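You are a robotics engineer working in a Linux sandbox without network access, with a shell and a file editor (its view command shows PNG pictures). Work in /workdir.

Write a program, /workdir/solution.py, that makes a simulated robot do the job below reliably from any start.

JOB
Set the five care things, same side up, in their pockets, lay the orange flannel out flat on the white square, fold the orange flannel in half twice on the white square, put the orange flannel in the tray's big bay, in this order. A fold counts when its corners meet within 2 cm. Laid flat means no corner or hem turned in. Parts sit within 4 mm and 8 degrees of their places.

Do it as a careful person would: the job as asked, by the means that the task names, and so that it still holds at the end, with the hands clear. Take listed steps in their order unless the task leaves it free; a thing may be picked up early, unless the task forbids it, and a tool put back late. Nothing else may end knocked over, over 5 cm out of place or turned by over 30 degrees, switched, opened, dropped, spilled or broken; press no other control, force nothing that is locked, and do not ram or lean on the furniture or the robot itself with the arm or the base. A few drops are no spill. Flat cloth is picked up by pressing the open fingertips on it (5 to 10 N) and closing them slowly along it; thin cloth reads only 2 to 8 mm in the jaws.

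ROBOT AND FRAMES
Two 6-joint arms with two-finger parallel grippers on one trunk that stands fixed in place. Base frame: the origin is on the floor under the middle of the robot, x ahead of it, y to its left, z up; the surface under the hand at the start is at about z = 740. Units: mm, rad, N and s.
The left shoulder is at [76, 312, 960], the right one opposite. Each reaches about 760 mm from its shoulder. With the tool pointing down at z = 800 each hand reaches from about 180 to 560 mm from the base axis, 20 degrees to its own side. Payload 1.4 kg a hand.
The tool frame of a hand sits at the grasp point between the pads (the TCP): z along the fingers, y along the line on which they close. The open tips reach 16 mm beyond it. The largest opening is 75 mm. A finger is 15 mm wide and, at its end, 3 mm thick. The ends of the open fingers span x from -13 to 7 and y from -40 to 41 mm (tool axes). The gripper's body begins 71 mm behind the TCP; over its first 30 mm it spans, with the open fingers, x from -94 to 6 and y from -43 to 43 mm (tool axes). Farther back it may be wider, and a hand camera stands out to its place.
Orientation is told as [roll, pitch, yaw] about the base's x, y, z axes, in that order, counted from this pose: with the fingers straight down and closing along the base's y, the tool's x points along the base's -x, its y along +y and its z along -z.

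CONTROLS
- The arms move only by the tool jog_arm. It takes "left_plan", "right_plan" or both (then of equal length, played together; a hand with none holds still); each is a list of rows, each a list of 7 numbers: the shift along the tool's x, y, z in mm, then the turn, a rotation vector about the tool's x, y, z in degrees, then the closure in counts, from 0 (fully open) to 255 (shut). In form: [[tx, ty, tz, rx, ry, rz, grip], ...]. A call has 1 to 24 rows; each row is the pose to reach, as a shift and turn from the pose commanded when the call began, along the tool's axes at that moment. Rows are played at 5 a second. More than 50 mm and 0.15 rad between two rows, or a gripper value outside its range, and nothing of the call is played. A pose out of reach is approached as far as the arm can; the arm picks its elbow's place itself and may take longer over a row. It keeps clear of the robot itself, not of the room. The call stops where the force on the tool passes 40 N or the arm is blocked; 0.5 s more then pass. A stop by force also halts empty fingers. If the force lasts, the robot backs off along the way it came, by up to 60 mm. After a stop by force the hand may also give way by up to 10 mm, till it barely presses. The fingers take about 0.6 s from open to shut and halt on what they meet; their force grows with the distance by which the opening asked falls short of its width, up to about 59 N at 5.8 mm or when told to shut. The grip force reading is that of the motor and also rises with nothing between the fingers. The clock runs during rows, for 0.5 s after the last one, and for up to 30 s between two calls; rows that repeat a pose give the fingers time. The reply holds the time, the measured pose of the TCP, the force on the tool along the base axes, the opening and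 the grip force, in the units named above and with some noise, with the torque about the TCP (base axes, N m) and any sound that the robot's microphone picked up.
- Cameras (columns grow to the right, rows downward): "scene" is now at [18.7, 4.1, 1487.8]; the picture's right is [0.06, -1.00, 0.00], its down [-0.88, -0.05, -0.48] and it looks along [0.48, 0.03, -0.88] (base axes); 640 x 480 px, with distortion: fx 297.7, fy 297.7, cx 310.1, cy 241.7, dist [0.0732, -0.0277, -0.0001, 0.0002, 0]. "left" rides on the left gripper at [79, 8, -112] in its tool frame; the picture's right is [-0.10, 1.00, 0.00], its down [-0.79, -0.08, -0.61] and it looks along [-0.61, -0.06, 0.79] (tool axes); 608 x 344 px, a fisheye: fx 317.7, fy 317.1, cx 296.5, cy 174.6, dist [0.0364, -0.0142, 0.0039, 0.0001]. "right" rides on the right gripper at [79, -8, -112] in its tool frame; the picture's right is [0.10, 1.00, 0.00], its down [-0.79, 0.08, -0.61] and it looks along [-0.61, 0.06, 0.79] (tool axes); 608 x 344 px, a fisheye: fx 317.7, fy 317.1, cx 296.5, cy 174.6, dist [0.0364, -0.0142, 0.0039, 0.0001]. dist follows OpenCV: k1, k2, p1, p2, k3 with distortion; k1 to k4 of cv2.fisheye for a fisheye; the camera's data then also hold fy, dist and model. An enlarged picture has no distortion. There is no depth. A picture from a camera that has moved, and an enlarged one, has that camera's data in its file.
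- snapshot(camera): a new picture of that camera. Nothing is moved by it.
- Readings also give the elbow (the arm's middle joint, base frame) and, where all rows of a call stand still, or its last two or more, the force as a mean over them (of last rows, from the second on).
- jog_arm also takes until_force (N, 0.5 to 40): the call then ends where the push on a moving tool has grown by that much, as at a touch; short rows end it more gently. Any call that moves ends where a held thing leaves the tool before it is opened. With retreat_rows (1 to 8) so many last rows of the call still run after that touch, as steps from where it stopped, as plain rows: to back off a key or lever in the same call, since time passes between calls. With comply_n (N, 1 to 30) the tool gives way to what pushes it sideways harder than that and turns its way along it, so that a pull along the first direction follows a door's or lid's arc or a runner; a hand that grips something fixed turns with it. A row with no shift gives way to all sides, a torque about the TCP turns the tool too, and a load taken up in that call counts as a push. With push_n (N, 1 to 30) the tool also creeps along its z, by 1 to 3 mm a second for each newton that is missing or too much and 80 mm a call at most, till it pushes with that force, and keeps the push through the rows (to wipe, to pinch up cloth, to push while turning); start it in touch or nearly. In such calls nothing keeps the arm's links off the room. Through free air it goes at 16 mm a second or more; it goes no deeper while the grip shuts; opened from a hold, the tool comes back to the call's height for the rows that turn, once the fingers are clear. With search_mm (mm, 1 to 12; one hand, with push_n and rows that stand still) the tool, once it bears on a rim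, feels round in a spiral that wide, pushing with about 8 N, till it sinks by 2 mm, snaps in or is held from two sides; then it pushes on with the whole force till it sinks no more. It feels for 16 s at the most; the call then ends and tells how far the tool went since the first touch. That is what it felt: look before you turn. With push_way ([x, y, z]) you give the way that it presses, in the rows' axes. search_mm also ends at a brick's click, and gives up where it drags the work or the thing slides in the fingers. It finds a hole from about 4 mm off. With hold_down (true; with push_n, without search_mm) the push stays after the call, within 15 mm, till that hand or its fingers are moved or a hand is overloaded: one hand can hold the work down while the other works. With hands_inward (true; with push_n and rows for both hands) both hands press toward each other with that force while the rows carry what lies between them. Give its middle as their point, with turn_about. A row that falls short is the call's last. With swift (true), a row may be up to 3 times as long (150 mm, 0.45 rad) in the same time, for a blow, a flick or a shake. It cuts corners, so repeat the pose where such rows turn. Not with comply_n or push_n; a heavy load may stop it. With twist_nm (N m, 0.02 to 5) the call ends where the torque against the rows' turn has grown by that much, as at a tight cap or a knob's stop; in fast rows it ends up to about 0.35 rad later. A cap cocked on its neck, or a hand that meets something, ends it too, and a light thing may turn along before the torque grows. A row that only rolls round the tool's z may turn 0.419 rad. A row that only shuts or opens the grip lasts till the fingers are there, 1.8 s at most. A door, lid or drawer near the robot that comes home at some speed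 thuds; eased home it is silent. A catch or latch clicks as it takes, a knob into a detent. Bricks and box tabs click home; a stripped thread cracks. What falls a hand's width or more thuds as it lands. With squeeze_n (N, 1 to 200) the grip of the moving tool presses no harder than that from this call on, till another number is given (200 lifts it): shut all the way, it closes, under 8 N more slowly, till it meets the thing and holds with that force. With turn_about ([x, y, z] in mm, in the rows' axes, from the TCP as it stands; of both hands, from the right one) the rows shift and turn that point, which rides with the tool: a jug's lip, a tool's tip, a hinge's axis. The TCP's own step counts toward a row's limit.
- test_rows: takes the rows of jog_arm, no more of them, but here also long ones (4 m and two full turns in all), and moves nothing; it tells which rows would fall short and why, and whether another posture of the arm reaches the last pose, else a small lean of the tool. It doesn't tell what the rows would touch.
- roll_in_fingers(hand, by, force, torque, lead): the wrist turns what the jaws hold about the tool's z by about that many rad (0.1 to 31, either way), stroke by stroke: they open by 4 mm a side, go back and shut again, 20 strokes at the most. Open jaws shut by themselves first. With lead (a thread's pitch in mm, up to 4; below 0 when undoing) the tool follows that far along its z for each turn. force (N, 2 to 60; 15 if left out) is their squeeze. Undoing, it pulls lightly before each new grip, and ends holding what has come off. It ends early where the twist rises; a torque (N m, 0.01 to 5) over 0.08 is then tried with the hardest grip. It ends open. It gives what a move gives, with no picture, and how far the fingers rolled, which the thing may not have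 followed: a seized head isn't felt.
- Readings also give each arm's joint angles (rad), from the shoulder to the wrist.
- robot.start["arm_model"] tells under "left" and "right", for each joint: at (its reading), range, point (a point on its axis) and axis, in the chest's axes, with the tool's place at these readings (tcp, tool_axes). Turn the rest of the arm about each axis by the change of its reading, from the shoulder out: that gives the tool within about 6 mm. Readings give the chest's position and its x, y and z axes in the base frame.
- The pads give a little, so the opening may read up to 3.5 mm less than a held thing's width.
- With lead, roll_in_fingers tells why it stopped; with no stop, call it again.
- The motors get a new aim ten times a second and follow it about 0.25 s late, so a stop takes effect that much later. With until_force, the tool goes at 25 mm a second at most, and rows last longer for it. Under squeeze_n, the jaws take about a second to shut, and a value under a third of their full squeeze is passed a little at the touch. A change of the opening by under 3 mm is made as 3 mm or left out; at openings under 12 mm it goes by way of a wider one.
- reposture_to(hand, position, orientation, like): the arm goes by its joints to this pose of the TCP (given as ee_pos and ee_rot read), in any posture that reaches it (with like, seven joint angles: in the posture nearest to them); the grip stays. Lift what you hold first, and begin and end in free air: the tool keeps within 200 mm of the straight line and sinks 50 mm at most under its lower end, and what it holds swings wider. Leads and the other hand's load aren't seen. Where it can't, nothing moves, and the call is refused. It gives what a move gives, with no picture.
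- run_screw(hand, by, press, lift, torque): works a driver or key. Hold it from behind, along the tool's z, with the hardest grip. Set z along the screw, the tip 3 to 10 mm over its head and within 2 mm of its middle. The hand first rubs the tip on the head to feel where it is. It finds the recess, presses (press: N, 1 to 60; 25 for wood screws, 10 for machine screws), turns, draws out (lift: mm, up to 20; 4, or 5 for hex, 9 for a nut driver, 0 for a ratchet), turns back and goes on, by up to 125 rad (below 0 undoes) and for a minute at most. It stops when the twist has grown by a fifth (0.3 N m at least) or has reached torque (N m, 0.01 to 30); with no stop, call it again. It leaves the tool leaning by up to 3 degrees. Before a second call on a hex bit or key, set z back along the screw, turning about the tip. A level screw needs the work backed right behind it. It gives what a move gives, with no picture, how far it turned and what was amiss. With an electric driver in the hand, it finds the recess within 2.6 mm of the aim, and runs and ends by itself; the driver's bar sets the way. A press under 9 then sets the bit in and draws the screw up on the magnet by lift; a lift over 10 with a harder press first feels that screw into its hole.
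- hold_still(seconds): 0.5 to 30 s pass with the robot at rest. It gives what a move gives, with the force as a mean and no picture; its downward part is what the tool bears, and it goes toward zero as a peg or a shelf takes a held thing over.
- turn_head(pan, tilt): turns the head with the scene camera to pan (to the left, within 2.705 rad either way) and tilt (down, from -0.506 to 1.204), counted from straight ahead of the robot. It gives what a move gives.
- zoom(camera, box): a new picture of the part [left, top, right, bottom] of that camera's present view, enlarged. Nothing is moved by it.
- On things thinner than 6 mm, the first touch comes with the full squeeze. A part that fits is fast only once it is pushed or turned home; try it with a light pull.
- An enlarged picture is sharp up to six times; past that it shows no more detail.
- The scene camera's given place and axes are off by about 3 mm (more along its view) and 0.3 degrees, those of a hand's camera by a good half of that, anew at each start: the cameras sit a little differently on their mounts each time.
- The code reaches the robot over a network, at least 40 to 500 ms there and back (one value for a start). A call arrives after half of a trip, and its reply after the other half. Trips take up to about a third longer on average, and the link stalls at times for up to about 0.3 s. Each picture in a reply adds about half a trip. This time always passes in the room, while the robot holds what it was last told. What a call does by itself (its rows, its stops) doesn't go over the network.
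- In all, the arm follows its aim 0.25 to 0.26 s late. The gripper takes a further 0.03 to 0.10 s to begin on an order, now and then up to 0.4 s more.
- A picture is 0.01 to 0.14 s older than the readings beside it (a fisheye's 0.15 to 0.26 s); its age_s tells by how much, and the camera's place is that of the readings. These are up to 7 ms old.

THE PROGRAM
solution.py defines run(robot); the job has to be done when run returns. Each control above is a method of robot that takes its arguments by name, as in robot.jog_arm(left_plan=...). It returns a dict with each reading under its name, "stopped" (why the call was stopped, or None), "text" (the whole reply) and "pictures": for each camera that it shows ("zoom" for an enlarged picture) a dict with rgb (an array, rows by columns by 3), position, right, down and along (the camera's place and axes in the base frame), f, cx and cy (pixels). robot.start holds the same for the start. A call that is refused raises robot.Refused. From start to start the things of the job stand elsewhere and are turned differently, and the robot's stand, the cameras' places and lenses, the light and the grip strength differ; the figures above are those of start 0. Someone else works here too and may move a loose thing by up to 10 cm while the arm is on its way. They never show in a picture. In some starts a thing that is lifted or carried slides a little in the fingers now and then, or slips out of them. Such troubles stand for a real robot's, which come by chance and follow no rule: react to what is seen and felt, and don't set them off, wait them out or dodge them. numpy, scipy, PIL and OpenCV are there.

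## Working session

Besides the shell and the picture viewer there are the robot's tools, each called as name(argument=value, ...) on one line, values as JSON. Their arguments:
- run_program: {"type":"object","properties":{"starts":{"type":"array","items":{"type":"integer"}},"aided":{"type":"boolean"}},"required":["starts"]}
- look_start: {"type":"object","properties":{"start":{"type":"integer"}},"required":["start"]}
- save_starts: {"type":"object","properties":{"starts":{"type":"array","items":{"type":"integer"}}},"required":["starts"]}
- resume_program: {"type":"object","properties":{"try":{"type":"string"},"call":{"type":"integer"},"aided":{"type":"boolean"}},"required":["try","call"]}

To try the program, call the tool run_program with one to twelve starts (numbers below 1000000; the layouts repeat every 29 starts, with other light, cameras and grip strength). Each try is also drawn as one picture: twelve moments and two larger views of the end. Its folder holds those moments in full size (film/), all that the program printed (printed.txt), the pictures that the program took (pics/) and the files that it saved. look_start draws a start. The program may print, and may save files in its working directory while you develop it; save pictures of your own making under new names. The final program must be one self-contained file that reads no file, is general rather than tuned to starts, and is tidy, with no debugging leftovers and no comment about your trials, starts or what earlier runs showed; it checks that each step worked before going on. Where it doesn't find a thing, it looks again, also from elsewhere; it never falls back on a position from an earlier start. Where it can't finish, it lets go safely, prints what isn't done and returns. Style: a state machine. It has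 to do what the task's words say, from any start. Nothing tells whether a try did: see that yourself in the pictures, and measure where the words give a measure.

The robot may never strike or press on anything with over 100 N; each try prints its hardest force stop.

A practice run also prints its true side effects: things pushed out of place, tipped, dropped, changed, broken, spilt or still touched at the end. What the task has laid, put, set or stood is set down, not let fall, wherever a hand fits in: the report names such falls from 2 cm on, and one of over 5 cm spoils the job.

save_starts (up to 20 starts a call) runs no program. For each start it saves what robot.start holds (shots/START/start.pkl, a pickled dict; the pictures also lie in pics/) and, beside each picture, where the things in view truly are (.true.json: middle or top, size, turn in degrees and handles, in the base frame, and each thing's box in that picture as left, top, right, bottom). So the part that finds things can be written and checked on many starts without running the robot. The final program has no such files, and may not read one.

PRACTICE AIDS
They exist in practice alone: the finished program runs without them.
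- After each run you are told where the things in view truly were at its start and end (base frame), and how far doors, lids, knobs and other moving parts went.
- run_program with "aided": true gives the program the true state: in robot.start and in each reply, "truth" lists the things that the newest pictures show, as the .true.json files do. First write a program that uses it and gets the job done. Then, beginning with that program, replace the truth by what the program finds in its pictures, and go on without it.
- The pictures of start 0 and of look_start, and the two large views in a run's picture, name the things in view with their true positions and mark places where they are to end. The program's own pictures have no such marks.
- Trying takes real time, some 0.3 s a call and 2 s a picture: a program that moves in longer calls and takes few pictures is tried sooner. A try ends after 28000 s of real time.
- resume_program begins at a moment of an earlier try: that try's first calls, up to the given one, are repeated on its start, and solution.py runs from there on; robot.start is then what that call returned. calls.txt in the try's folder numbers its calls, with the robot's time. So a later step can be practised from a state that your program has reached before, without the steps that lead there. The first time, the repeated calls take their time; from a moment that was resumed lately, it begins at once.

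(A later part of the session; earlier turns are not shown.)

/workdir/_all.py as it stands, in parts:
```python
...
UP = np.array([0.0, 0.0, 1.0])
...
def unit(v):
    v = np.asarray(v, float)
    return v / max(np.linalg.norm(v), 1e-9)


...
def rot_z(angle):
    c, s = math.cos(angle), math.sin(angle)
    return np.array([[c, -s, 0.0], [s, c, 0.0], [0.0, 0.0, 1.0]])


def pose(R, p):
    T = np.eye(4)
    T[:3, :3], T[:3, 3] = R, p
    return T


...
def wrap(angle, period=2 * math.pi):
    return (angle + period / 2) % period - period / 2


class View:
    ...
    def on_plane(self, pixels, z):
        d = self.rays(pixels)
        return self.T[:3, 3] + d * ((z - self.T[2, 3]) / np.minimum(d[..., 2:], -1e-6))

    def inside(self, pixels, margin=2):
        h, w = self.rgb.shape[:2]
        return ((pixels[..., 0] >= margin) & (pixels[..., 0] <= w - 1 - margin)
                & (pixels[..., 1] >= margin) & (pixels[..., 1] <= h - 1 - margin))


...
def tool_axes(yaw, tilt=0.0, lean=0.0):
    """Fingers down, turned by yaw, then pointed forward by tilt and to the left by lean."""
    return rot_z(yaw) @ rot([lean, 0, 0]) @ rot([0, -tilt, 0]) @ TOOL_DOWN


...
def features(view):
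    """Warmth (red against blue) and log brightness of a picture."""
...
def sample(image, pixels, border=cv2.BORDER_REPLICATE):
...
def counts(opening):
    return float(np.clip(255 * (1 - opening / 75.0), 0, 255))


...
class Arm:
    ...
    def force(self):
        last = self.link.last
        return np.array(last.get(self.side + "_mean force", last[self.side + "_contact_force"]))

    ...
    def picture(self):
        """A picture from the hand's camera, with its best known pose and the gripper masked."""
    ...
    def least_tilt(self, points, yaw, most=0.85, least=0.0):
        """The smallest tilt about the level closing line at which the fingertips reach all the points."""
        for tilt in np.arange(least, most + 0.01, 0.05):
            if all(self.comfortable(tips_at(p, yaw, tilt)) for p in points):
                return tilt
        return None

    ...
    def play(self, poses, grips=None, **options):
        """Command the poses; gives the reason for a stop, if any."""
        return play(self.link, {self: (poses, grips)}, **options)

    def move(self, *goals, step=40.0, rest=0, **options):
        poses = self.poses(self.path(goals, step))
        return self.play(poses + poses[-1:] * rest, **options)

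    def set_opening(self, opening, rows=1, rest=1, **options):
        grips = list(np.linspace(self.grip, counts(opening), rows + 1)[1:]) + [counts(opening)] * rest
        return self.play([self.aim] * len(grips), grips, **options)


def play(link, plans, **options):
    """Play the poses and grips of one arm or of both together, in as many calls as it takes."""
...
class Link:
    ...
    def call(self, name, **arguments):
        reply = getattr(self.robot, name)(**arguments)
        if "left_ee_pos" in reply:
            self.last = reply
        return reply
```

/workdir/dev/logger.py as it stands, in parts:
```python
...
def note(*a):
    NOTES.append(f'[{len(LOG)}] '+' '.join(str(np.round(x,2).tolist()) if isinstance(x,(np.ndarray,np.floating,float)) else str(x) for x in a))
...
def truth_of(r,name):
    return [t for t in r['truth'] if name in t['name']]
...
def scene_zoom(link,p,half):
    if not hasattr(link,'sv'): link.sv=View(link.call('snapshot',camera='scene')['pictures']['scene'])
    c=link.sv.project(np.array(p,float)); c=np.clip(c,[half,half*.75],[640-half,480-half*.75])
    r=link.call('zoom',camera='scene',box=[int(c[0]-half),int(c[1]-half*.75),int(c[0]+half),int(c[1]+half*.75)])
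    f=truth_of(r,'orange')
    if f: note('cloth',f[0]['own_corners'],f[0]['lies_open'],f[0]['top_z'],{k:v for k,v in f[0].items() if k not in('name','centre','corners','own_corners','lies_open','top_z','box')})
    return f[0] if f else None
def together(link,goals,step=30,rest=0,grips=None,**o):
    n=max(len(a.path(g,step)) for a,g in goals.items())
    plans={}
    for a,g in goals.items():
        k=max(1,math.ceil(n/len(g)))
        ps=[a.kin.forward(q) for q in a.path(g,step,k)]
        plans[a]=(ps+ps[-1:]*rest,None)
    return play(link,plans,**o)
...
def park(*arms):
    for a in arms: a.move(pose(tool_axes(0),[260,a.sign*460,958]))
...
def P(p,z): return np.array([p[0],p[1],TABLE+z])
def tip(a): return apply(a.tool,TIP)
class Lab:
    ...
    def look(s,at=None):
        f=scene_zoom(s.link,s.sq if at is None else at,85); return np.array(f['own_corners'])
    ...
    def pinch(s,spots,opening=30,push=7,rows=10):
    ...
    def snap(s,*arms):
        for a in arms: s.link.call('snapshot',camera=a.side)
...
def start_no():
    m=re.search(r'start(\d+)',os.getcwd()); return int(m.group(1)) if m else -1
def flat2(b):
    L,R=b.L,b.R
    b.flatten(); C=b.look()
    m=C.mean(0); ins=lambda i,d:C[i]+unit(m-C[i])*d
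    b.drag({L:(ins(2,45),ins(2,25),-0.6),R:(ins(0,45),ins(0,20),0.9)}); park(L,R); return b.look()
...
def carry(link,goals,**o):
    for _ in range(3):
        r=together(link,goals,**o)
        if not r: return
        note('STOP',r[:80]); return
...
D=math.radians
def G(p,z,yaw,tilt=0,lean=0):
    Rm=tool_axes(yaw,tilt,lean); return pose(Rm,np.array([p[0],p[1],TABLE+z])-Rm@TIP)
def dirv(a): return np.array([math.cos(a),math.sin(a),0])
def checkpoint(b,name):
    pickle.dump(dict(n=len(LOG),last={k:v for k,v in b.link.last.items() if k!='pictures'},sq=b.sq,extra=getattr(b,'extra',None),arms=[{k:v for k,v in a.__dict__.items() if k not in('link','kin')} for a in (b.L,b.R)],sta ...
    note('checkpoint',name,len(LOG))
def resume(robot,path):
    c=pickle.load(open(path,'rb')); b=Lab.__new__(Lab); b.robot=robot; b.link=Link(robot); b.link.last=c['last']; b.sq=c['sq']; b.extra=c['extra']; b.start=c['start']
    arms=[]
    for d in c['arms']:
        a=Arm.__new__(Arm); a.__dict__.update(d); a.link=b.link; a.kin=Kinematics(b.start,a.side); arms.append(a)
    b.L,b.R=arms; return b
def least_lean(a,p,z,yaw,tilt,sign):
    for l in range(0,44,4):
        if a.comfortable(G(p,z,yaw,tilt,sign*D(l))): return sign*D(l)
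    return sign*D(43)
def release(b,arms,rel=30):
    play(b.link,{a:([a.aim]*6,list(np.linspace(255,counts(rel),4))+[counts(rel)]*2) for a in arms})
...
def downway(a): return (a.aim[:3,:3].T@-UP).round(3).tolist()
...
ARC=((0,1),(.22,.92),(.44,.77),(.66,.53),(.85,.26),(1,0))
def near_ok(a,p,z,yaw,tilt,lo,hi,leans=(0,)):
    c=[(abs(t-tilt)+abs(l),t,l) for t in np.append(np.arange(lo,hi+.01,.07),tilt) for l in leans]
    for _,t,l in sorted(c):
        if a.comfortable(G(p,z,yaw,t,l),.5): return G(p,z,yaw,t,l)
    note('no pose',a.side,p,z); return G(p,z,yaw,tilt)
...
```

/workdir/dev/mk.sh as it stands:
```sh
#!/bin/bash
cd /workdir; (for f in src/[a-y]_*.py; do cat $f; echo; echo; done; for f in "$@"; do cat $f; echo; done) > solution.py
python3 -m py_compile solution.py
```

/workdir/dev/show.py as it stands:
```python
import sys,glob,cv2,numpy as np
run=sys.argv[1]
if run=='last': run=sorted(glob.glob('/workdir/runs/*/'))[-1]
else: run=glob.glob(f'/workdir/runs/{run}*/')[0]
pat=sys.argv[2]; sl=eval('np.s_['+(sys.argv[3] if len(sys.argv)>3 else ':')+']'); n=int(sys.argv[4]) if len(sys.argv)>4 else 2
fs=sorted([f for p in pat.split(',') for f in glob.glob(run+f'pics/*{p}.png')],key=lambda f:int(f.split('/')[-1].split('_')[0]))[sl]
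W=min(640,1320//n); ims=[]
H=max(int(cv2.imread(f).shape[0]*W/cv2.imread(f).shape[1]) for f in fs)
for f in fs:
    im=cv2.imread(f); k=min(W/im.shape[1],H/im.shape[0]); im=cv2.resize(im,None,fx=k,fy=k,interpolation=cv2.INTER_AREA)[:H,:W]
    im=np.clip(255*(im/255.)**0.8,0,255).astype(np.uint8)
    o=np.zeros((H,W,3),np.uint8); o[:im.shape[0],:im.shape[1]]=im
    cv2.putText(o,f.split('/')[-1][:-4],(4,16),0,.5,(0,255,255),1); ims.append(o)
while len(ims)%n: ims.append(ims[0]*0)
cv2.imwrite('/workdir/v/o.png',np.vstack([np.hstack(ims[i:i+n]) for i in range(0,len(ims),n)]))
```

View /workdir/v/o.png

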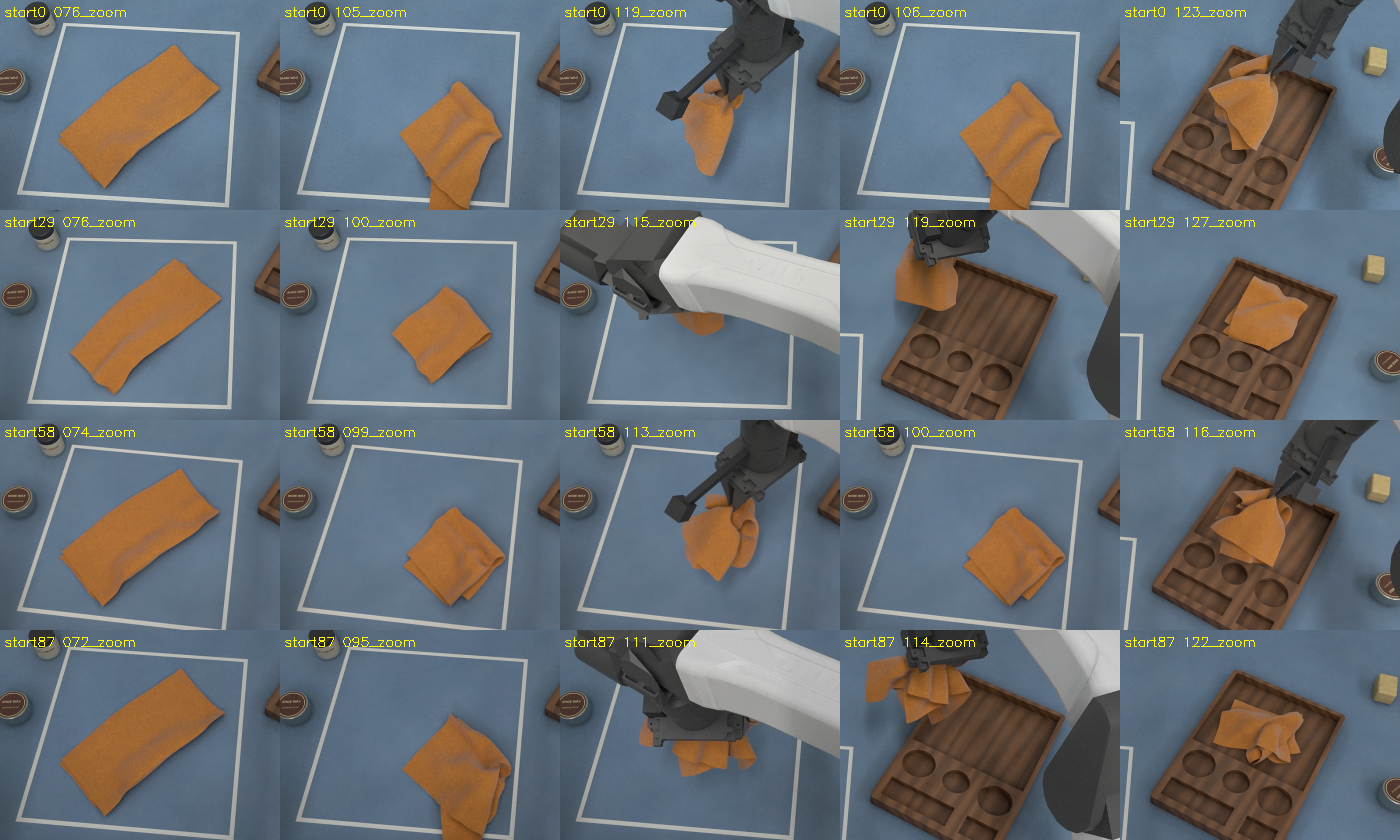

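```bash
cd /workdir && grep checkpoint runs/020_start87/notes.txt && cat > dev/e11.py <<'E'
def cl(link): return np.array(truth_of(link.call('hold_still',seconds=.5),'orange')[0]['own_corners'])
@guarded
def run(robot):
    b=resume(robot,'/workdir/runs/020_start87/ck_f1.pkl'); L,R,link=b.L,b.R,b.link
    for op,F,tilt,ins,rows,off in [(55,5,0,15,16,0),(55,10,0,15,16,10),(55,18,0,15,16,-10),(75,10,0,15,20,0),(55,10,-20,15,16,5),(55,10,0,5,16,-5),(55,10,0,35,16,0),(55,10,0,15,5,0),(55,2.5,0,15,16,0),(75,18,-20,15,20,0)]:
        C=b.look(); NOTES.pop()
        r,l=(C[0]+C[1])/2,(C[2]+C[3])/2; u=unit((l-r)*[1,1,0]); w=np.cross(u,UP); a=math.atan2(w[1],w[0]); p=(r+l)/2-w*ins+u*off; t=D(tilt)
        L.grip=counts(op); L.move(G(p,50,a,t)); L.move(G(p,10,a,t),step=10,rest=2)
        o=dict(push_n=F,push_way=downway(L))
        poses=[L.aim]*(rows+8); grips=[counts(op)]*6+list(np.linspace(counts(op),255,rows))+[255]*2
        s=L.play(poses[:6],grips[:6],**o); s=L.play([L.aim]*(rows+2),grips[6:],**o)
        if s: L.play([L.aim]*6,list(np.linspace(counts(L.opening),255,4))+[255]*2,**o)
        E=b.look(); NOTES.pop(); d=((E-C)@u)*[1,1,-1,-1]
        note((op,F,tilt,ins,rows),'open',L.opening,'F',L.force[2],'in: layerA',d[[0,3]].round(),'layerB',d[[1,2]].round(),'z',C[:,2]-740,bool(s))
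        L.play([L.aim]*14,list(np.linspace(255,counts(op),12))+[counts(op)]*2,**o)
        L.move(G(p,60,a,t),step=15)
    park(L); b.look()
E
dev/mk.sh dev/logger.py dev/e11.py
```

```text
[38] checkpoint flat 38
[55] checkpoint f1 55
[74] checkpoint f2 74
```

resume_program(try="020_start87", call=55, aided=true)

```text
start 87: the program ran to its end; ended at 326 s after 85 calls; force stops 0; side effects: none; picture: runs/021_start87/film.png
truly, at the start (base frame, mm): wooden care tray middle [550.0, -190.0, 751.0], turned 153.0 degrees; small wax tin middle [418.0, 399.0, 753.0], turned -83.0 degrees; crepe eraser middle [727.0, -449.0, 754.0], turned 77.0 degrees; small wax tin middle [494.0, -426.0, 753.0], turned 133.0 degrees; cream jar middle [551.0, 378.0, 764.0], turned -99.0 degrees; welt brush middle [682.0, 381.0, 758.0], turned 80.0 degrees; orange flannel middle [468.0, 167.0, 749.0], its own corners [[376.0, 80.0, 741.0], [512.0, 12.0, 743.0], [565.0, 255.0, 741.0], [421.0, 317.0, 741.0]], 57% lying open; white square top [397.0, 180.0, 740.0], turned -90.0 degrees; tray's big bay top [609.0, -220.0, 745.0], turned 153.0 degrees
truly, at the end (base frame, mm): wooden care tray middle [550.0, -190.0, 751.0], turned 153.0 degrees; small wax tin middle [418.0, 399.0, 753.0], turned -83.0 degrees; crepe eraser middle [727.0, -449.0, 754.0], turned 77.0 degrees; small wax tin middle [494.0, -426.0, 753.0], turned 133.0 degrees; cream jar middle [551.0, 378.0, 764.0], turned -99.0 degrees; welt brush middle [682.0, 381.0, 758.0], turned 80.0 degrees; orange flannel middle [387.0, 172.0, 746.0], its own corners [[516.0, 151.0, 741.0], [495.0, 183.0, 741.0], [390.0, 272.0, 741.0], [340.0, 293.0, 741.0]], 48% lying open; white square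 top [397.0, 180.0, 740.0], turned -90.0 degrees; tray's big bay top [609.0, -220.0, 745.0], turned 153.0 degrees
```

```bash
cd /workdir && cut -c1-190 runs/021_start87/notes.txt; python3 dev/show.py last zoom "[1::2]" 5 2>/dev/null || python3 dev/show.py last zoom "-20::2" 5
```

```text
[7] (55, 5, 0, 15, 16) open 2.2 F 6.1 in: layerA [4.0, 8.0] layerB [27.0, 18.0] z [1.0, 3.0, 2.0, 1.0] False
[15] (55, 10, 0, 15, 16) open 4.1 F 11.37 in: layerA [15.0, 37.0] layerB [18.0, 40.0] z [1.0, 1.0, 1.0, 1.0] False
[23] (55, 18, 0, 15, 16) open 4.9 F 18.51 in: layerA [11.0, 17.0] layerB [22.0, 47.0] z [1.0, 1.0, 1.0, 1.0] False
[31] (75, 10, 0, 15, 20) open 7.6 F 10.91 in: layerA [17.0, 4.0] layerB [17.0, 35.0] z [1.0, 2.0, 1.0, 1.0] False
[39] (55, 10, -20, 15, 16) open 2.7 F 10.46 in: layerA [0.0, -0.0] layerB [0.0, 25.0] z [1.0, 1.0, 1.0, 1.0] False
[47] (55, 10, 0, 5, 16) open 1.4 F 11.09 in: layerA [0.0, -0.0] layerB [0.0, 24.0] z [1.0, 3.0, 1.0, 1.0] False
[56] (55, 10, 0, 35, 16) open 7.0 F 10.56 in: layerA [-1.0, 21.0] layerB [-2.0, 40.0] z [1.0, 3.0, 1.0, 1.0] True
[64] (55, 10, 0, 15, 5) open 4.6 F 11.1 in: layerA [17.0, 1.0] layerB [30.0, 35.0] z [1.0, 3.0, 1.0, 1.0] False
[72] (55, 2.5, 0, 15, 16) open 2.7 F 3.69 in: layerA [15.0, 3.0] layerB [31.0, 36.0] z [1.0, 1.0, 1.0, 1.0] False
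[81] (75, 18, -20, 15, 20) open 2.9 F 14.78 in: layerA [28.0, 1.0] layerB [62.0, 31.0] z [1.0, 1.0, 1.0, 1.0] True
[85] cloth [[516.0, 151.0, 741.0], [495.0, 183.0, 741.0], [390.0, 272.0, 741.0], [340.0, 293.0, 741.0]] 0.48 770.0 {}
```

```bash
cd /workdir && cat >> dev/logger.py <<'E'
def edge_grip(a,p,inward,yaw,tilt,op,ins,lean,F=7,rows=12,follow=1.0):
    """p on the edge; inner finger stands ins inside."""
    y=tool_axes(yaw,tilt)[:,1]; s=np.sign(y@inward)
    c=p+inward*(ins-op/2)
    a.grip=counts(op); a.move(G(c,50,yaw,tilt,s*lean)); a.move(G(c,12,yaw,tilt,s*lean),step=10,rest=3)
    T=pose(a.aim[:3,:3],a.aim[:3,3]+(P(c,0)-tip(a))*[.8,.8,0])
    o=dict(push_n=F,push_way=downway(a))
    ks=np.linspace(0,1,rows)
    poses=[T]*7+[pose(T[:3,:3],T[:3,3]+inward*k*(op-5)/2*follow) for k in ks]; grips=[counts(op)]*7+[counts(op*(1-k)) for k in ks]
    r=a.play(poses+poses[-1:]*3,grips+[255]*3,**o)
    if r: a.play([a.aim]*6,list(np.linspace(counts(a.opening),255,4))+[255]*2,**o)
    return c+inward*(op-5)/2*follow,s*lean
E
cat > dev/e11.py <<'E'
@guarded
def run(robot):
    b=resume(robot,'/workdir/runs/020_start87/ck_f1.pkl'); L,R,link=b.L,b.R,b.link
    for op,ins,lean,off in [(40,28,5,0),(30,20,8,40),(45,35,3,-40),(40,28,0,70),(25,15,10,-70)]:
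        C=b.look(); NOTES.pop()
        r,l=(C[0]+C[1])/2,(C[2]+C[3])/2; u=unit((l-r)*[1,1,0]); w=np.cross(u,UP); a=math.atan2(u[1],u[0])-math.pi; p=(r+l)/2+u*off
        c,le=edge_grip(L,p,-w,a,0,op,ins,D(lean)); o=L.opening; b.snap(L)
        L.move(G(c,60,a,0,le),step=10,rest=3); b.snap(L)
        E=b.look(); NOTES.pop(); d=E-C
        note((op,ins,lean,off),'open',o,L.opening,'moved',np.stack([d@u,d@w,d[:,2]],1).round().astype(int).tolist())
        L.move(G(c+w*25,8,a,0,le),step=10); L.set_opening(op,4); L.move(G(c+w*45,40,a,0,le),step=10); park(L)
    b.look()
E
dev/mk.sh dev/logger.py dev/e11.py
```

```text
(no output)
```

resume_program(try="020_start87", call=55, aided=true)

```text
start 87: the program ran to its end; ended at 211 s after 50 calls; force stops 0; side effects: none; picture: runs/022_start87/film.png
truly, at the start (base frame, mm): wooden care tray middle [550.0, -190.0, 751.0], turned 153.0 degrees; small wax tin middle [418.0, 399.0, 753.0], turned -83.0 degrees; crepe eraser middle [727.0, -449.0, 754.0], turned 77.0 degrees; small wax tin middle [494.0, -426.0, 753.0], turned 133.0 degrees; cream jar middle [551.0, 378.0, 764.0], turned -99.0 degrees; welt brush middle [682.0, 381.0, 758.0], turned 80.0 degrees; orange flannel middle [468.0, 167.0, 749.0], its own corners [[376.0, 80.0, 741.0], [512.0, 12.0, 743.0], [565.0, 255.0, 741.0], [421.0, 317.0, 741.0]], 57% lying open; white square top [397.0, 180.0, 740.0], turned -90.0 degrees; tray's big bay top [609.0, -220.0, 745.0], turned 153.0 degrees
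truly, at the end (base frame, mm): wooden care tray middle [550.0, -190.0, 751.0], turned 153.0 degrees; small wax tin middle [418.0, 399.0, 753.0], turned -83.0 degrees; crepe eraser middle [727.0, -449.0, 754.0], turned 77.0 degrees; small wax tin middle [494.0, -426.0, 753.0], turned 133.0 degrees; cream jar middle [551.0, 378.0, 764.0], turned -99.0 degrees; welt brush middle [682.0, 381.0, 758.0], turned 80.0 degrees; orange flannel middle [417.0, 195.0, 746.0], its own corners [[524.0, 143.0, 741.0], [528.0, 162.0, 741.0], [421.0, 292.0, 741.0], [403.0, 305.0, 741.0]], 47% lying open; white square top [397.0, 180.0, 740.0], turned -90.0 degrees; tray's big bay top [609.0, -220.0, 745.0], turned 153.0 degrees
EXC
```

```bash
cd /workdir && cut -c1-190 runs/022_start87/notes.txt; python3 dev/show.py last left "-10:" 4
```

```text
[9] (40, 28, 5, 0) open 2.9 2.9 moved [[20, 8, 5], [31, 8, 7], [-59, 37, 10], [-59, 41, 0]]
[21] (30, 20, 8, 40) open 0.0 0.0 moved [[-3, -1, 0], [-2, 0, 0], [1, -1, 0], [1, -1, 0]]
[33] (45, 35, 3, -40) open 2.9 2.8 moved [[-2, 2, 0], [11, -26, 69], [-17, 16, -1], [1, 1, 0]]
[45] (40, 28, 0, 70) open 2.0 2.0 moved [[-2, 0, 0], [-3, 0, 0], [-1, -36, 53], [-3, 5, 0]]
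[50] Traceback (most recent call last):
  File "solution.py", line 621, in run
    try: body(robot)
         ~~~~^^^^^^^
  File "solution.py", line 882, in run
    c,le=edge_grip(L,p,-w,a,0,op,ins,D(lean)); o=L.opening; b.snap(L)
         ~~~~~~~~~^^^^^^^^^^^^^^^^^^^^^^^^^^^
  File "solution.py", line 867, in edge_grip
    a.grip=counts(op); a.move(G(c,50,yaw,tilt,s*lean)); a.move(G(c,12,yaw,tilt,s*lean),step=10,rest=3)
                       ~~~~~~^^^^^^^^^^^^^^^^^^^^^^^^^
  File "solution.py", line 564, in move
    poses = self.poses(self.path(goals, step))
                       ~~~~~~~~~^^^^^^^^^^^^^
  File "solution.py", line 530, in path
    raise Trouble(f"the {self.side} hand does not reach {np.round(goal[:3, 3])}")
<run_path>.Trouble: the left hand does not reach [514. 168. 806.]
```

View /workdir/v/o.png

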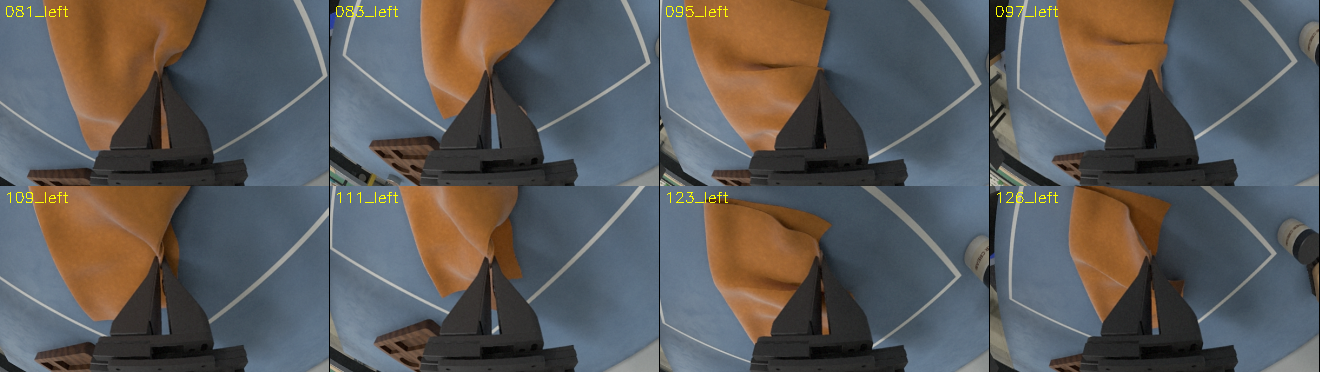

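```bash
cd /workdir && cat >> dev/logger.py <<'E'
def transfer2(b,edge,u,w,op=50,ins=32,lift=150,run=150,lean_end=0,F=3):
    R,link=b.R,b.link
    bay=np.array([609,-220,745.]); tray_yaw=D(153)
    a0=math.atan2(w[1],w[0]); t0=R.least_tilt([P(edge,0)],a0) or 0; note('tilt',t0)
    p,le=edge_grip(R,edge,-u,a0,t0,op,ins,D(4),F=F); note('open',R.opening); b.snap(R); b.look()
    carry(link,{R:[G(p-u*k,z,a0,t0) for k,z in((0,30),(20,80),(60,lift))]},step=12,rest=2); b.look(); b.snap(b.L)
    turn=wrap(tray_yaw-math.atan2(u[1],u[0])+D(45),math.pi/2)-D(45)
    if turn>0: turn-=math.pi/2
    a1=a0+turn; note('turn',math.degrees(turn)); way=rot_z(turn)@u
    q=bay+way*55
    at=lambda p,z:near_ok(R,p,z,a1,t0,0,.8,(0,.2,-.2))
    carry(link,{R:[at(q-way*run,lift+10)]},step=20,rest=4); b.look(bay)
    carry(link,{R:[at(q-way*run*(1-s),12+115*z) for s,z in ARC]},step=10,rest=2); b.look(bay)
    R.play([R.aim]*8,list(np.linspace(255,counts(30),6))+[counts(30)]*2)
    R.move(at(q,90),step=12); park(R); C=b.look(bay); note('gaps3',C-C.mean(0)); return C
E
cat > dev/e11.py <<'E'
@guarded
def run(robot):
    b=resume(robot,'/workdir/runs/017_start87/ck_f2.pkl'); L,R,link=b.L,b.R,b.link
    f=scene_zoom(link,b.sq,85); u,w=b.extra; mid=np.array(f['centre'])*[1,1,0]+[0,0,740]
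    transfer2(b,mid+u*62,u,w)
E
dev/mk.sh dev/logger.py dev/e11.py
```

```text
(no output)
```

resume_program(try="017_start87", call=75, aided=true)

```text
start 87: the program ran to its end; ended at 189 s after 7 calls; force stops 0; side effects: flannel is still touched; picture: runs/023_start87/film.png
truly, at the start (base frame, mm): wooden care tray middle [550.0, -190.0, 751.0], turned 153.0 degrees; small wax tin middle [418.0, 399.0, 753.0], turned -83.0 degrees; crepe eraser middle [727.0, -449.0, 754.0], turned 77.0 degrees; small wax tin middle [494.0, -426.0, 753.0], turned 133.0 degrees; cream jar middle [551.0, 378.0, 764.0], turned -99.0 degrees; welt brush middle [682.0, 381.0, 758.0], turned 80.0 degrees; orange flannel middle [468.0, 167.0, 749.0], its own corners [[376.0, 80.0, 741.0], [512.0, 12.0, 743.0], [565.0, 255.0, 741.0], [421.0, 317.0, 741.0]], 57% lying open; white square top [397.0, 180.0, 740.0], turned -90.0 degrees; tray's big bay top [609.0, -220.0, 745.0], turned 153.0 degrees
truly, at the end (base frame, mm): wooden care tray middle [550.0, -190.0, 751.0], turned 153.0 degrees; small wax tin middle [418.0, 399.0, 753.0], turned -83.0 degrees; crepe eraser middle [727.0, -449.0, 754.0], turned 77.0 degrees; small wax tin middle [494.0, -426.0, 753.0], turned 133.0 degrees; cream jar middle [551.0, 378.0, 764.0], turned -99.0 degrees; welt brush middle [682.0, 381.0, 758.0], turned 80.0 degrees; orange flannel middle [397.0, 166.0, 746.0], its own corners [[371.0, 243.0, 741.0], [390.0, 238.0, 741.0], [365.0, 244.0, 744.0], [366.0, 247.0, 742.0]], 26% lying open; white square top [397.0, 180.0, 740.0], turned -90.0 degrees; tray's big bay top [609.0, -220.0, 745.0], turned 153.0 degrees
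EXC
```

```bash
cd /workdir && cut -c1-160 runs/023_start87/notes.txt; python3 dev/show.py last zoom,left,right "-8:" 4
```

```text
[2] cloth [[369.0, 243.0, 741.0], [388.0, 236.0, 741.0], [359.0, 244.0, 742.0], [364.0, 248.0, 742.0]] 0.28 771.0 {}
[2] tilt 0.4
[5] open 6.6
[7] cloth [[371.0, 243.0, 741.0], [390.0, 238.0, 741.0], [365.0, 244.0, 744.0], [366.0, 247.0, 742.0]] 0.26 776.0 {}
[7] Traceback (most recent call last):
  File "solution.py", line 621, in run
    try: body(robot)
         ~~~~^^^^^^^
  File "solution.py", line 895, in run
    transfer2(b,mid+u*62,u,w)
    ~~~~~~~~~^^^^^^^^^^^^^^^^
  File "solution.py", line 880, in transfer2
    carry(link,{R:[G(p-u*k,z,a0,t0) for k,z in((0,30),(20,80),(60,lift))]},step=12,rest=2); b.look(); b.snap(b.L)
    ~~~~~^^^^^^^^^^^^^^^^^^^^^^^^^^^^^^^^^^^^^^^^^^^^^^^^^^^^^^^^^^^^^^^^^^^^^^^^^^^^^^^^^
  File "solution.py", line 726, in carry
    r=together(link,goals,**o)
  File "solution.py", line 652, in together
    n=max(len(a.path(g,step)) for a,g in goals.items())
  File "solution.py", line 652, in <genexpr>
    n=max(len(a.path(g,step)) for a,g in goals.items())
              ~~~~~~^^^^^^^^
  File "solution.py", line 530, in path
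    raise Trouble(f"the {self.side} hand does not reach {np.round(goal[:3, 3])}")
<run_path>.Trouble: the right hand does not reach [365. 175. 906.]
```

View /workdir/v/o.png

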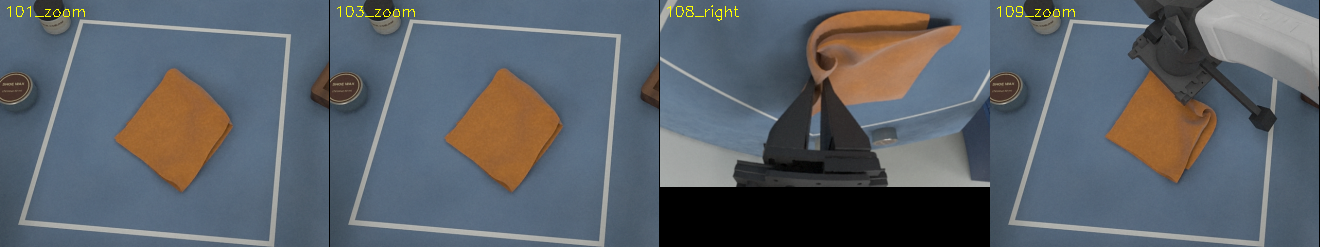

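```bash
cd /workdir && sed -i 's/carry(link,{R:\[G(p-u\*k,z,a0,t0) for k,z in((0,30),(20,80),(60,lift))\]}/carry(link,{R:[near_ok(R,p-u*k,z,a0,t0,0,.8) for k,z in((0,30),(20,80),(60,lift))]}/' dev/logger.py && dev/mk.sh dev/logger.py dev/e11.py
```

```text
(no output)
```

resume_program(try="017_start87", call=75, aided=true)

```text
start 87: the program ran to its end; ended at 216 s after 20 calls; force stops 0; side effects: none; picture: runs/024_start87/film.png
truly, at the start (base frame, mm): wooden care tray middle [550.0, -190.0, 751.0], turned 153.0 degrees; small wax tin middle [418.0, 399.0, 753.0], turned -83.0 degrees; crepe eraser middle [727.0, -449.0, 754.0], turned 77.0 degrees; small wax tin middle [494.0, -426.0, 753.0], turned 133.0 degrees; cream jar middle [551.0, 378.0, 764.0], turned -99.0 degrees; welt brush middle [682.0, 381.0, 758.0], turned 80.0 degrees; orange flannel middle [468.0, 167.0, 749.0], its own corners [[376.0, 80.0, 741.0], [512.0, 12.0, 743.0], [565.0, 255.0, 741.0], [421.0, 317.0, 741.0]], 57% lying open; white square top [397.0, 180.0, 740.0], turned -90.0 degrees; tray's big bay top [609.0, -220.0, 745.0], turned 153.0 degrees
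truly, at the end (base frame, mm): wooden care tray middle [550.0, -190.0, 751.0], turned 153.0 degrees; small wax tin middle [418.0, 399.0, 753.0], turned -83.0 degrees; crepe eraser middle [727.0, -449.0, 754.0], turned 77.0 degrees; small wax tin middle [494.0, -426.0, 753.0], turned 133.0 degrees; cream jar middle [551.0, 378.0, 764.0], turned -99.0 degrees; welt brush middle [682.0, 381.0, 758.0], turned 80.0 degrees; orange flannel middle [595.0, -243.0, 752.0], its own corners [[656.0, -207.0, 746.0], [639.0, -237.0, 746.0], [677.0, -211.0, 752.0], [675.0, -203.0, 746.0]], 29% lying open; white square top [397.0, 180.0, 740.0], turned -90.0 degrees; tray's big bay top [609.0, -220.0, 745.0], turned 153.0 degrees
```

```bash
cd /workdir && cut -c1-160 runs/024_start87/notes.txt|tail -8; python3 dev/show.py last zoom,left "-5:" 5
```

```text
[5] open 6.7
[7] cloth [[367.0, 241.0, 741.0], [387.0, 236.0, 741.0], [360.0, 241.0, 744.0], [361.0, 245.0, 742.0]] 0.25 782.0 {}
[9] cloth [[399.0, 196.0, 749.0], [414.0, 201.0, 768.0], [396.0, 235.0, 772.0], [396.0, 230.0, 760.0]] 0.1 897.0 {}
[10] turn -80.98
[13] cloth [[677.0, -172.0, 773.0], [678.0, -186.0, 795.0], [719.0, -175.0, 803.0], [713.0, -181.0, 793.0]] 0.11 922.0 {}
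[16] cloth [[656.0, -207.0, 746.0], [639.0, -237.0, 746.0], [677.0, -209.0, 749.0], [676.0, -202.0, 746.0]] 0.25 785.0 {}
[20] cloth [[656.0, -207.0, 746.0], [639.0, -237.0, 746.0], [677.0, -211.0, 752.0], [675.0, -203.0, 746.0]] 0.29 774.0 {}
[20] gaps3 [[-5.75, 7.5, -1.5], [-22.75, -22.5, -1.5], [15.25, 3.5, 4.5], [13.25, 11.5, -1.5]]
```

View /workdir/v/o.png

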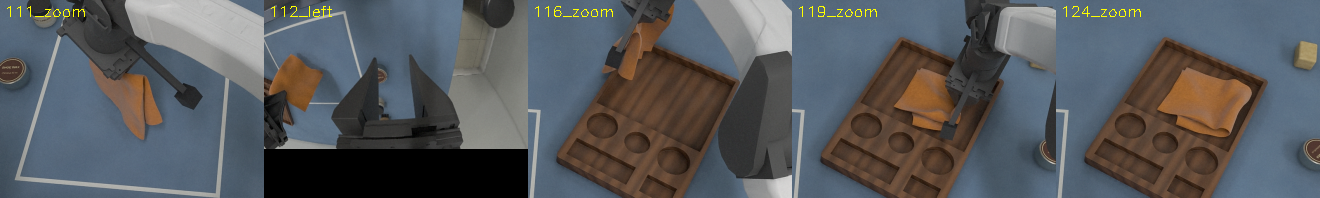

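```bash
cd /workdir && for s in 0 29 58 87; do echo == $s; grep -E 'cloth' runs/020_start$s/notes.txt | head -3 | cut -c1-170; done; python3 - <<'E'
import cv2,glob,numpy as np
ims=[]
for s,i in ((29,3),(29,4),(58,3),(58,4)):
    fs=sorted(glob.glob(f'/workdir/runs/020_start{s}/pics/*zoom.png'),key=lambda f:int(f.split('/')[-1].split('_')[0]))
    ims.append(cv2.resize(cv2.imread(fs[i])[0:420,40:600],None,fx=.6,fy=.6,interpolation=cv2.INTER_AREA))
cv2.imwrite('/workdir/v/o.png',np.hstack(ims))
E
```

```text
== 0
[38] cloth [[285.0, 62.0, 741.0], [537.0, 40.0, 742.0], [554.0, 296.0, 741.0], [301.0, 315.0, 742.0]] 1.0 746.0 {}
[51] cloth [[535.0, 150.0, 766.0], [544.0, 151.0, 775.0], [339.0, 309.0, 773.0], [330.0, 309.0, 773.0]] 0.18 898.0 {}
[58] cloth [[522.0, 138.0, 741.0], [525.0, 132.0, 743.0], [335.0, 300.0, 742.0], [326.0, 302.0, 741.0]] 0.52 759.0 {}
== 29
[38] cloth [[284.0, 59.0, 741.0], [536.0, 38.0, 741.0], [553.0, 295.0, 741.0], [301.0, 314.0, 742.0]] 1.0 747.0 {}
[50] cloth [[535.0, 144.0, 772.0], [545.0, 159.0, 781.0], [335.0, 308.0, 784.0], [329.0, 302.0, 772.0]] 0.17 897.0 {}
[57] cloth [[501.0, 106.0, 741.0], [519.0, 131.0, 741.0], [322.0, 293.0, 741.0], [309.0, 277.0, 741.0]] 0.51 758.0 {}
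== 58
[38] cloth [[283.0, 63.0, 741.0], [535.0, 41.0, 742.0], [549.0, 297.0, 741.0], [296.0, 314.0, 742.0]] 1.0 746.0 {}
[49] cloth [[538.0, 152.0, 769.0], [554.0, 162.0, 780.0], [348.0, 318.0, 772.0], [341.0, 321.0, 772.0]] 0.18 897.0 {}
[56] cloth [[524.0, 136.0, 741.0], [528.0, 128.0, 743.0], [338.0, 302.0, 742.0], [329.0, 303.0, 741.0]] 0.53 759.0 {}
== 87
[38] cloth [[285.0, 63.0, 741.0], [537.0, 45.0, 742.0], [548.0, 302.0, 741.0], [294.0, 315.0, 742.0]] 1.0 746.0 {}
[48] cloth [[536.0, 149.0, 771.0], [554.0, 161.0, 780.0], [345.0, 313.0, 770.0], [333.0, 310.0, 772.0]] 0.17 896.0 {}
[55] cloth [[523.0, 135.0, 741.0], [530.0, 132.0, 743.0], [338.0, 301.0, 742.0], [331.0, 303.0, 741.0]] 0.53 757.0 {}
```

View /workdir/v/o.png

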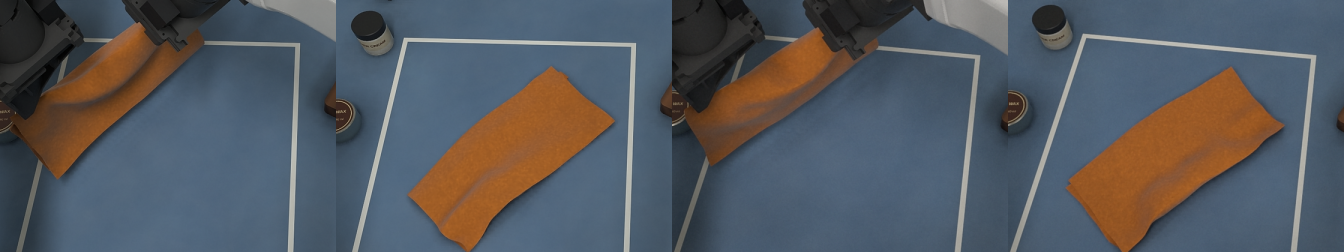

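```bash
cd /workdir && cat >> dev/logger.py <<'E'
def outline(v,z=741.):
    m=(features(v)[...,0]>0.17).astype(np.uint8)
    hid=getattr(v,'hidden',None)
    if hid is not None: m[hid>0]=0
    cs=cv2.findContours(m,cv2.RETR_EXTERNAL,cv2.CHAIN_APPROX_NONE)[0]
    c=np.vstack([c[:,0] for c in cs if len(c)>80]).astype(float)
    keep=v.inside(c,3)
    if hid is not None: keep&=sample(cv2.dilate(hid,np.ones((7,7),np.uint8)),c)==0
    return v.on_plane(c[keep],z)
def edge_near(v,p,out,half=38,z=741.):
    Q=outline(v,z)-p; t=np.cross(out,UP); s,d=Q@t,Q@out
    k=(np.abs(s)<half)&(np.abs(d)<30)
    c=np.polyfit(s[k],d[k],1); note('edge',c,int(k.sum()),np.std(d[k]-np.polyval(c,s[k])))
    return p+out*c[1], unit(out-t*c[0])
def fold1(b,C,op=55,ins=15,phi=142,length=122,stretch=5,run=160,proud=10,shift=22):
    L,R,link=b.L,b.R,b.link
    r,l=(C[0]+C[1])/2,(C[2]+C[3])/2; u=unit((l-r)*[1,1,0]); a=math.atan2(u[1],u[0]); m=(r+l)/2+np.cross(u,UP)*proud/2; h=np.linalg.norm(l-r)/2-ins
    off={R:0,L:-math.pi}; sg={R:-1,L:1}
    t={k:k.least_tilt([P(m+sg[k]*h*u,z) for z in (0,150)],a+off[k],least=.25) for k in off}
    b.pinch({k:(m+sg[k]*h*u,a+off[k],t[k]) for k in off},op,7,16)
    def at(k,c,ang,z,tilt):
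        p=c+sg[k]*(h+stretch/2)*dirv(ang); return G(p,z,ang+off[k],tilt,least_lean(k,p,z,ang+off[k],tilt,-1) if k is R else 0)
    carry(link,{k:[at(k,m,a,150,t[k])] for k in off},step=14,rest=1)
    phi=D(phi); w=dirv(phi-math.pi/2); end=b.sq-w*(length/2+shift-4); top=end+w*run
    carry(link,{k:[at(k,m+(top-m)*s,a+(phi-a)*s,150,t[k]+(.1-t[k])*s) for s in np.linspace(.2,1,5)] for k in off},step=14,rest=4)
    b.look()
    carry(link,{k:[at(k,top-w*run*s,phi,6+(length+3-6)*z,.1) for s,z in ARC] for k in off},step=10,rest=2)
    release(b,off)
    together(link,{k:[at(k,end-w*10,phi,60,.1)] for k in off},step=10)
    park(L,R); C=b.look(); u=dirv(phi); note('gaps1 u,w',np.array([[d@u,d@w] for d in (C[1]-C[0],C[2]-C[3])])); return C
def gaps(tag,C,way):
    d=C-C.mean(0); note(tag,'max',round(max(np.linalg.norm(a-b) for a in C for b in C)),'way,lat',np.stack([d@way,d@np.cross(UP,way)],1).round().astype(int).tolist())
def fold2(b,C,op=55,flip=False,into=2,tr=45,length=122,endz=10,run=160,shift=60,rins=8,stretch=2):
    L,R,link=b.L,b.R,b.link
    r,l=(C[0]+C[1])/2,(C[2]+C[3])/2; u=unit((l-r)*[1,1,0]); w=np.cross(u,UP); a=math.atan2(w[1],w[0]); m=P((r+l)/2,1)
    L.grip=counts(75); L.move(near_ok(L,m-u*60,110,math.atan2(-u[1],-u[0]),0,0,.5),rest=4); v=L.picture()
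    hem,out=edge_near(v,m,w); fe,_=edge_near(v,m-w*122,-w,z=746)
    note('hem-top',(hem-P((C[1]+C[2])/2,1))@w,'hem-low',(hem-P((C[0]+C[3])/2,1))@w,'width',(hem-fe)@w)
    spot={L:hem-w*into,R:fe+w*rins}; t={L:D(8 if flip else -8),R:D(tr)}; yaw={L:a-math.pi*flip,R:a}
    b.pinch({k:(spot[k],yaw[k],t[k]) for k in spot},op,7,16); b.snap(L)
    rng={L:(0,.2) if flip else (-.3,-.1),R:(.7,.8)}
    spot={L:P(tip(L),0)+w*stretch,R:P(tip(R),0)}
    at=lambda k,d,z:near_ok(k,spot[k]+d,z,yaw[k],t[k],*rng[k],leans=(0,.2,-.2,.4,-.4))
    carry(link,{k:[at(k,0,z) for z in (50,100,150)] for k in spot},step=14,rest=1)
    end=b.sq-w*shift-u*58-(spot[L]+spot[R])/2; end[2]=0
    carry(link,{k:[at(k,end+u*(run+10),150)] for k in spot},step=14,rest=4); b.look(); note('held',L.opening,R.opening)
    carry(link,{k:[at(k,end+u*run*(1-s),endz+z*(length-endz)) for s,z in ARC] for k in spot},step=10,rest=2)
    release(b,spot,35)
    together(link,{k:[at(k,end-u*15,60)] for k in spot},step=10)
    park(L,R); C=b.look(); gaps('gaps2',C,-u); b.extra=(-u,w); return C
E
cat > dev/e10.py <<'E'
@guarded
def run(robot):
    b=Lab(robot); L,R,link=b.L,b.R,b.link
    C=flat2(b); NOTES[:]=NOTES[-1:]; checkpoint(b,'flat')
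    k=start_no()//29
    C=fold1(b,C); checkpoint(b,'f1')
    C=fold2(b,C,flip=k%2,into=[2,2,4,4][k]); checkpoint(b,'f2')
E
dev/mk.sh dev/logger.py dev/e10.py
```

```text
(no output)
```

run_program(starts=[0,29,58,87], aided=true)

```text
start 0: the program ran to its end; ended at 186 s after 82 calls; force stops 0; side effects: none; picture: runs/025_start0/film.png
truly, at the start (base frame, mm): wooden care tray middle [550.0, -190.0, 751.0], turned 153.0 degrees; small wax tin middle [418.0, 399.0, 753.0], turned -83.0 degrees; crepe eraser middle [727.0, -449.0, 754.0], turned 77.0 degrees; small wax tin middle [494.0, -426.0, 753.0], turned 133.0 degrees; cream jar middle [551.0, 378.0, 764.0], turned -99.0 degrees; welt brush middle [682.0, 381.0, 758.0], turned 80.0 degrees; orange flannel middle [468.0, 167.0, 749.0], its own corners [[376.0, 80.0, 741.0], [512.0, 12.0, 743.0], [565.0, 255.0, 741.0], [421.0, 317.0, 741.0]], 57% lying open; white square top [397.0, 180.0, 740.0], turned -90.0 degrees; tray's big bay top [609.0, -220.0, 745.0], turned 153.0 degrees
truly, at the end (base frame, mm): wooden care tray middle [550.0, -190.0, 751.0], turned 153.0 degrees; small wax tin middle [418.0, 399.0, 753.0], turned -83.0 degrees; crepe eraser middle [727.0, -449.0, 754.0], turned 77.0 degrees; small wax tin middle [494.0, -426.0, 753.0], turned 133.0 degrees; cream jar middle [551.0, 378.0, 764.0], turned -99.0 degrees; welt brush middle [682.0, 381.0, 758.0], turned 80.0 degrees; orange flannel middle [358.0, 157.0, 746.0], its own corners [[374.0, 256.0, 741.0], [390.0, 242.0, 741.0], [357.0, 225.0, 745.0], [388.0, 226.0, 744.0]], 30% lying open; white square top [397.0, 180.0, 740.0], turned -90.0 degrees; tray's big bay top [609.0, -220.0,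 745.0], turned 153.0 degrees

start 29: the program ran to its end; ended at 193 s after 82 calls; force stops 0; side effects: none; picture: runs/025_start29/film.png
truly, at the start (base frame, mm): wooden care tray middle [550.0, -190.0, 751.0], turned 153.0 degrees; small wax tin middle [418.0, 399.0, 753.0], turned -83.0 degrees; crepe eraser middle [727.0, -449.0, 754.0], turned 77.0 degrees; small wax tin middle [494.0, -426.0, 753.0], turned 133.0 degrees; cream jar middle [551.0, 378.0, 764.0], turned -99.0 degrees; welt brush middle [682.0, 381.0, 758.0], turned 80.0 degrees; orange flannel middle [468.0, 167.0, 749.0], its own corners [[376.0, 80.0, 741.0], [512.0, 12.0, 743.0], [565.0, 255.0, 741.0], [421.0, 317.0, 741.0]], 57% lying open; white square top [397.0, 180.0, 740.0], turned -90.0 degrees; tray's big bay top [609.0, -220.0, 745.0], turned 153.0 degrees
truly, at the end (base frame, mm): wooden care tray middle [550.0, -190.0, 751.0], turned 153.0 degrees; small wax tin middle [418.0, 399.0, 753.0], turned -83.0 degrees; crepe eraser middle [727.0, -449.0, 754.0], turned 77.0 degrees; small wax tin middle [494.0, -426.0, 753.0], turned 133.0 degrees; cream jar middle [551.0, 378.0, 764.0], turned -99.0 degrees; welt brush middle [682.0, 381.0, 758.0], turned 80.0 degrees; orange flannel middle [381.0, 148.0, 751.0], its own corners [[379.0, 229.0, 741.0], [390.0, 194.0, 741.0], [373.0, 232.0, 743.0], [383.0, 232.0, 743.0]], 26% lying open; white square top [397.0, 180.0, 740.0], turned -90.0 degrees; tray's big bay top [609.0, -220.0, 745.0], turned 153.0 degrees

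start 58: the program ran to its end; ended at 180 s after 80 calls; force stops 0; side effects: none; picture: runs/025_start58/film.png
truly, at the start (base frame, mm): wooden care tray middle [550.0, -190.0, 751.0], turned 153.0 degrees; small wax tin middle [418.0, 399.0, 753.0], turned -83.0 degrees; crepe eraser middle [727.0, -449.0, 754.0], turned 77.0 degrees; small wax tin middle [494.0, -426.0, 753.0], turned 133.0 degrees; cream jar middle [551.0, 378.0, 764.0], turned -99.0 degrees; welt brush middle [682.0, 381.0, 758.0], turned 80.0 degrees; orange flannel middle [468.0, 167.0, 749.0], its own corners [[376.0, 80.0, 741.0], [512.0, 12.0, 743.0], [565.0, 255.0, 741.0], [421.0, 317.0, 741.0]], 57% lying open; white square top [397.0, 180.0, 740.0], turned -90.0 degrees; tray's big bay top [609.0, -220.0, 745.0], turned 153.0 degrees
truly, at the end (base frame, mm): wooden care tray middle [550.0, -190.0, 751.0], turned 153.0 degrees; small wax tin middle [418.0, 399.0, 753.0], turned -83.0 degrees; crepe eraser middle [727.0, -449.0, 754.0], turned 77.0 degrees; small wax tin middle [494.0, -426.0, 753.0], turned 133.0 degrees; cream jar middle [551.0, 378.0, 764.0], turned -99.0 degrees; welt brush middle [682.0, 381.0, 758.0], turned 80.0 degrees; orange flannel middle [373.0, 174.0, 753.0], its own corners [[490.0, 202.0, 741.0], [362.0, 200.0, 743.0], [373.0, 234.0, 758.0], [298.0, 275.0, 741.0]], 31% lying open; white square top [397.0, 180.0, 740.0], turned -90.0 degrees; tray's big bay top [609.0, -220.0, 745.0], turned 153.0 degrees

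start 87: the program ran to its end; ended at 186 s after 80 calls; force stops 0; side effects: none; picture: runs/025_start87/film.png
truly, at the start (base frame, mm): wooden care tray middle [550.0, -190.0, 751.0], turned 153.0 degrees; small wax tin middle [418.0, 399.0, 753.0], turned -83.0 degrees; crepe eraser middle [727.0, -449.0, 754.0], turned 77.0 degrees; small wax tin middle [494.0, -426.0, 753.0], turned 133.0 degrees; cream jar middle [551.0, 378.0, 764.0], turned -99.0 degrees; welt brush middle [682.0, 381.0, 758.0], turned 80.0 degrees; orange flannel middle [468.0, 167.0, 749.0], its own corners [[376.0, 80.0, 741.0], [512.0, 12.0, 743.0], [565.0, 255.0, 741.0], [421.0, 317.0, 741.0]], 57% lying open; white square top [397.0, 180.0, 740.0], turned -90.0 degrees; tray's big bay top [609.0, -220.0, 745.0], turned 153.0 degrees
truly, at the end (base frame, mm): wooden care tray middle [550.0, -190.0, 751.0], turned 153.0 degrees; small wax tin middle [418.0, 399.0, 753.0], turned -83.0 degrees; crepe eraser middle [727.0, -449.0, 754.0], turned 77.0 degrees; small wax tin middle [494.0, -426.0, 753.0], turned 133.0 degrees; cream jar middle [551.0, 378.0, 764.0], turned -99.0 degrees; welt brush middle [682.0, 381.0, 758.0], turned 80.0 degrees; orange flannel middle [381.0, 137.0, 750.0], its own corners [[363.0, 225.0, 741.0], [439.0, 158.0, 741.0], [363.0, 227.0, 743.0], [367.0, 224.0, 742.0]], 29% lying open; white square top [397.0, 180.0, 740.0], turned -90.0 degrees; tray's big bay top [609.0, -220.0, 745.0], turned 153.0 degrees
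```

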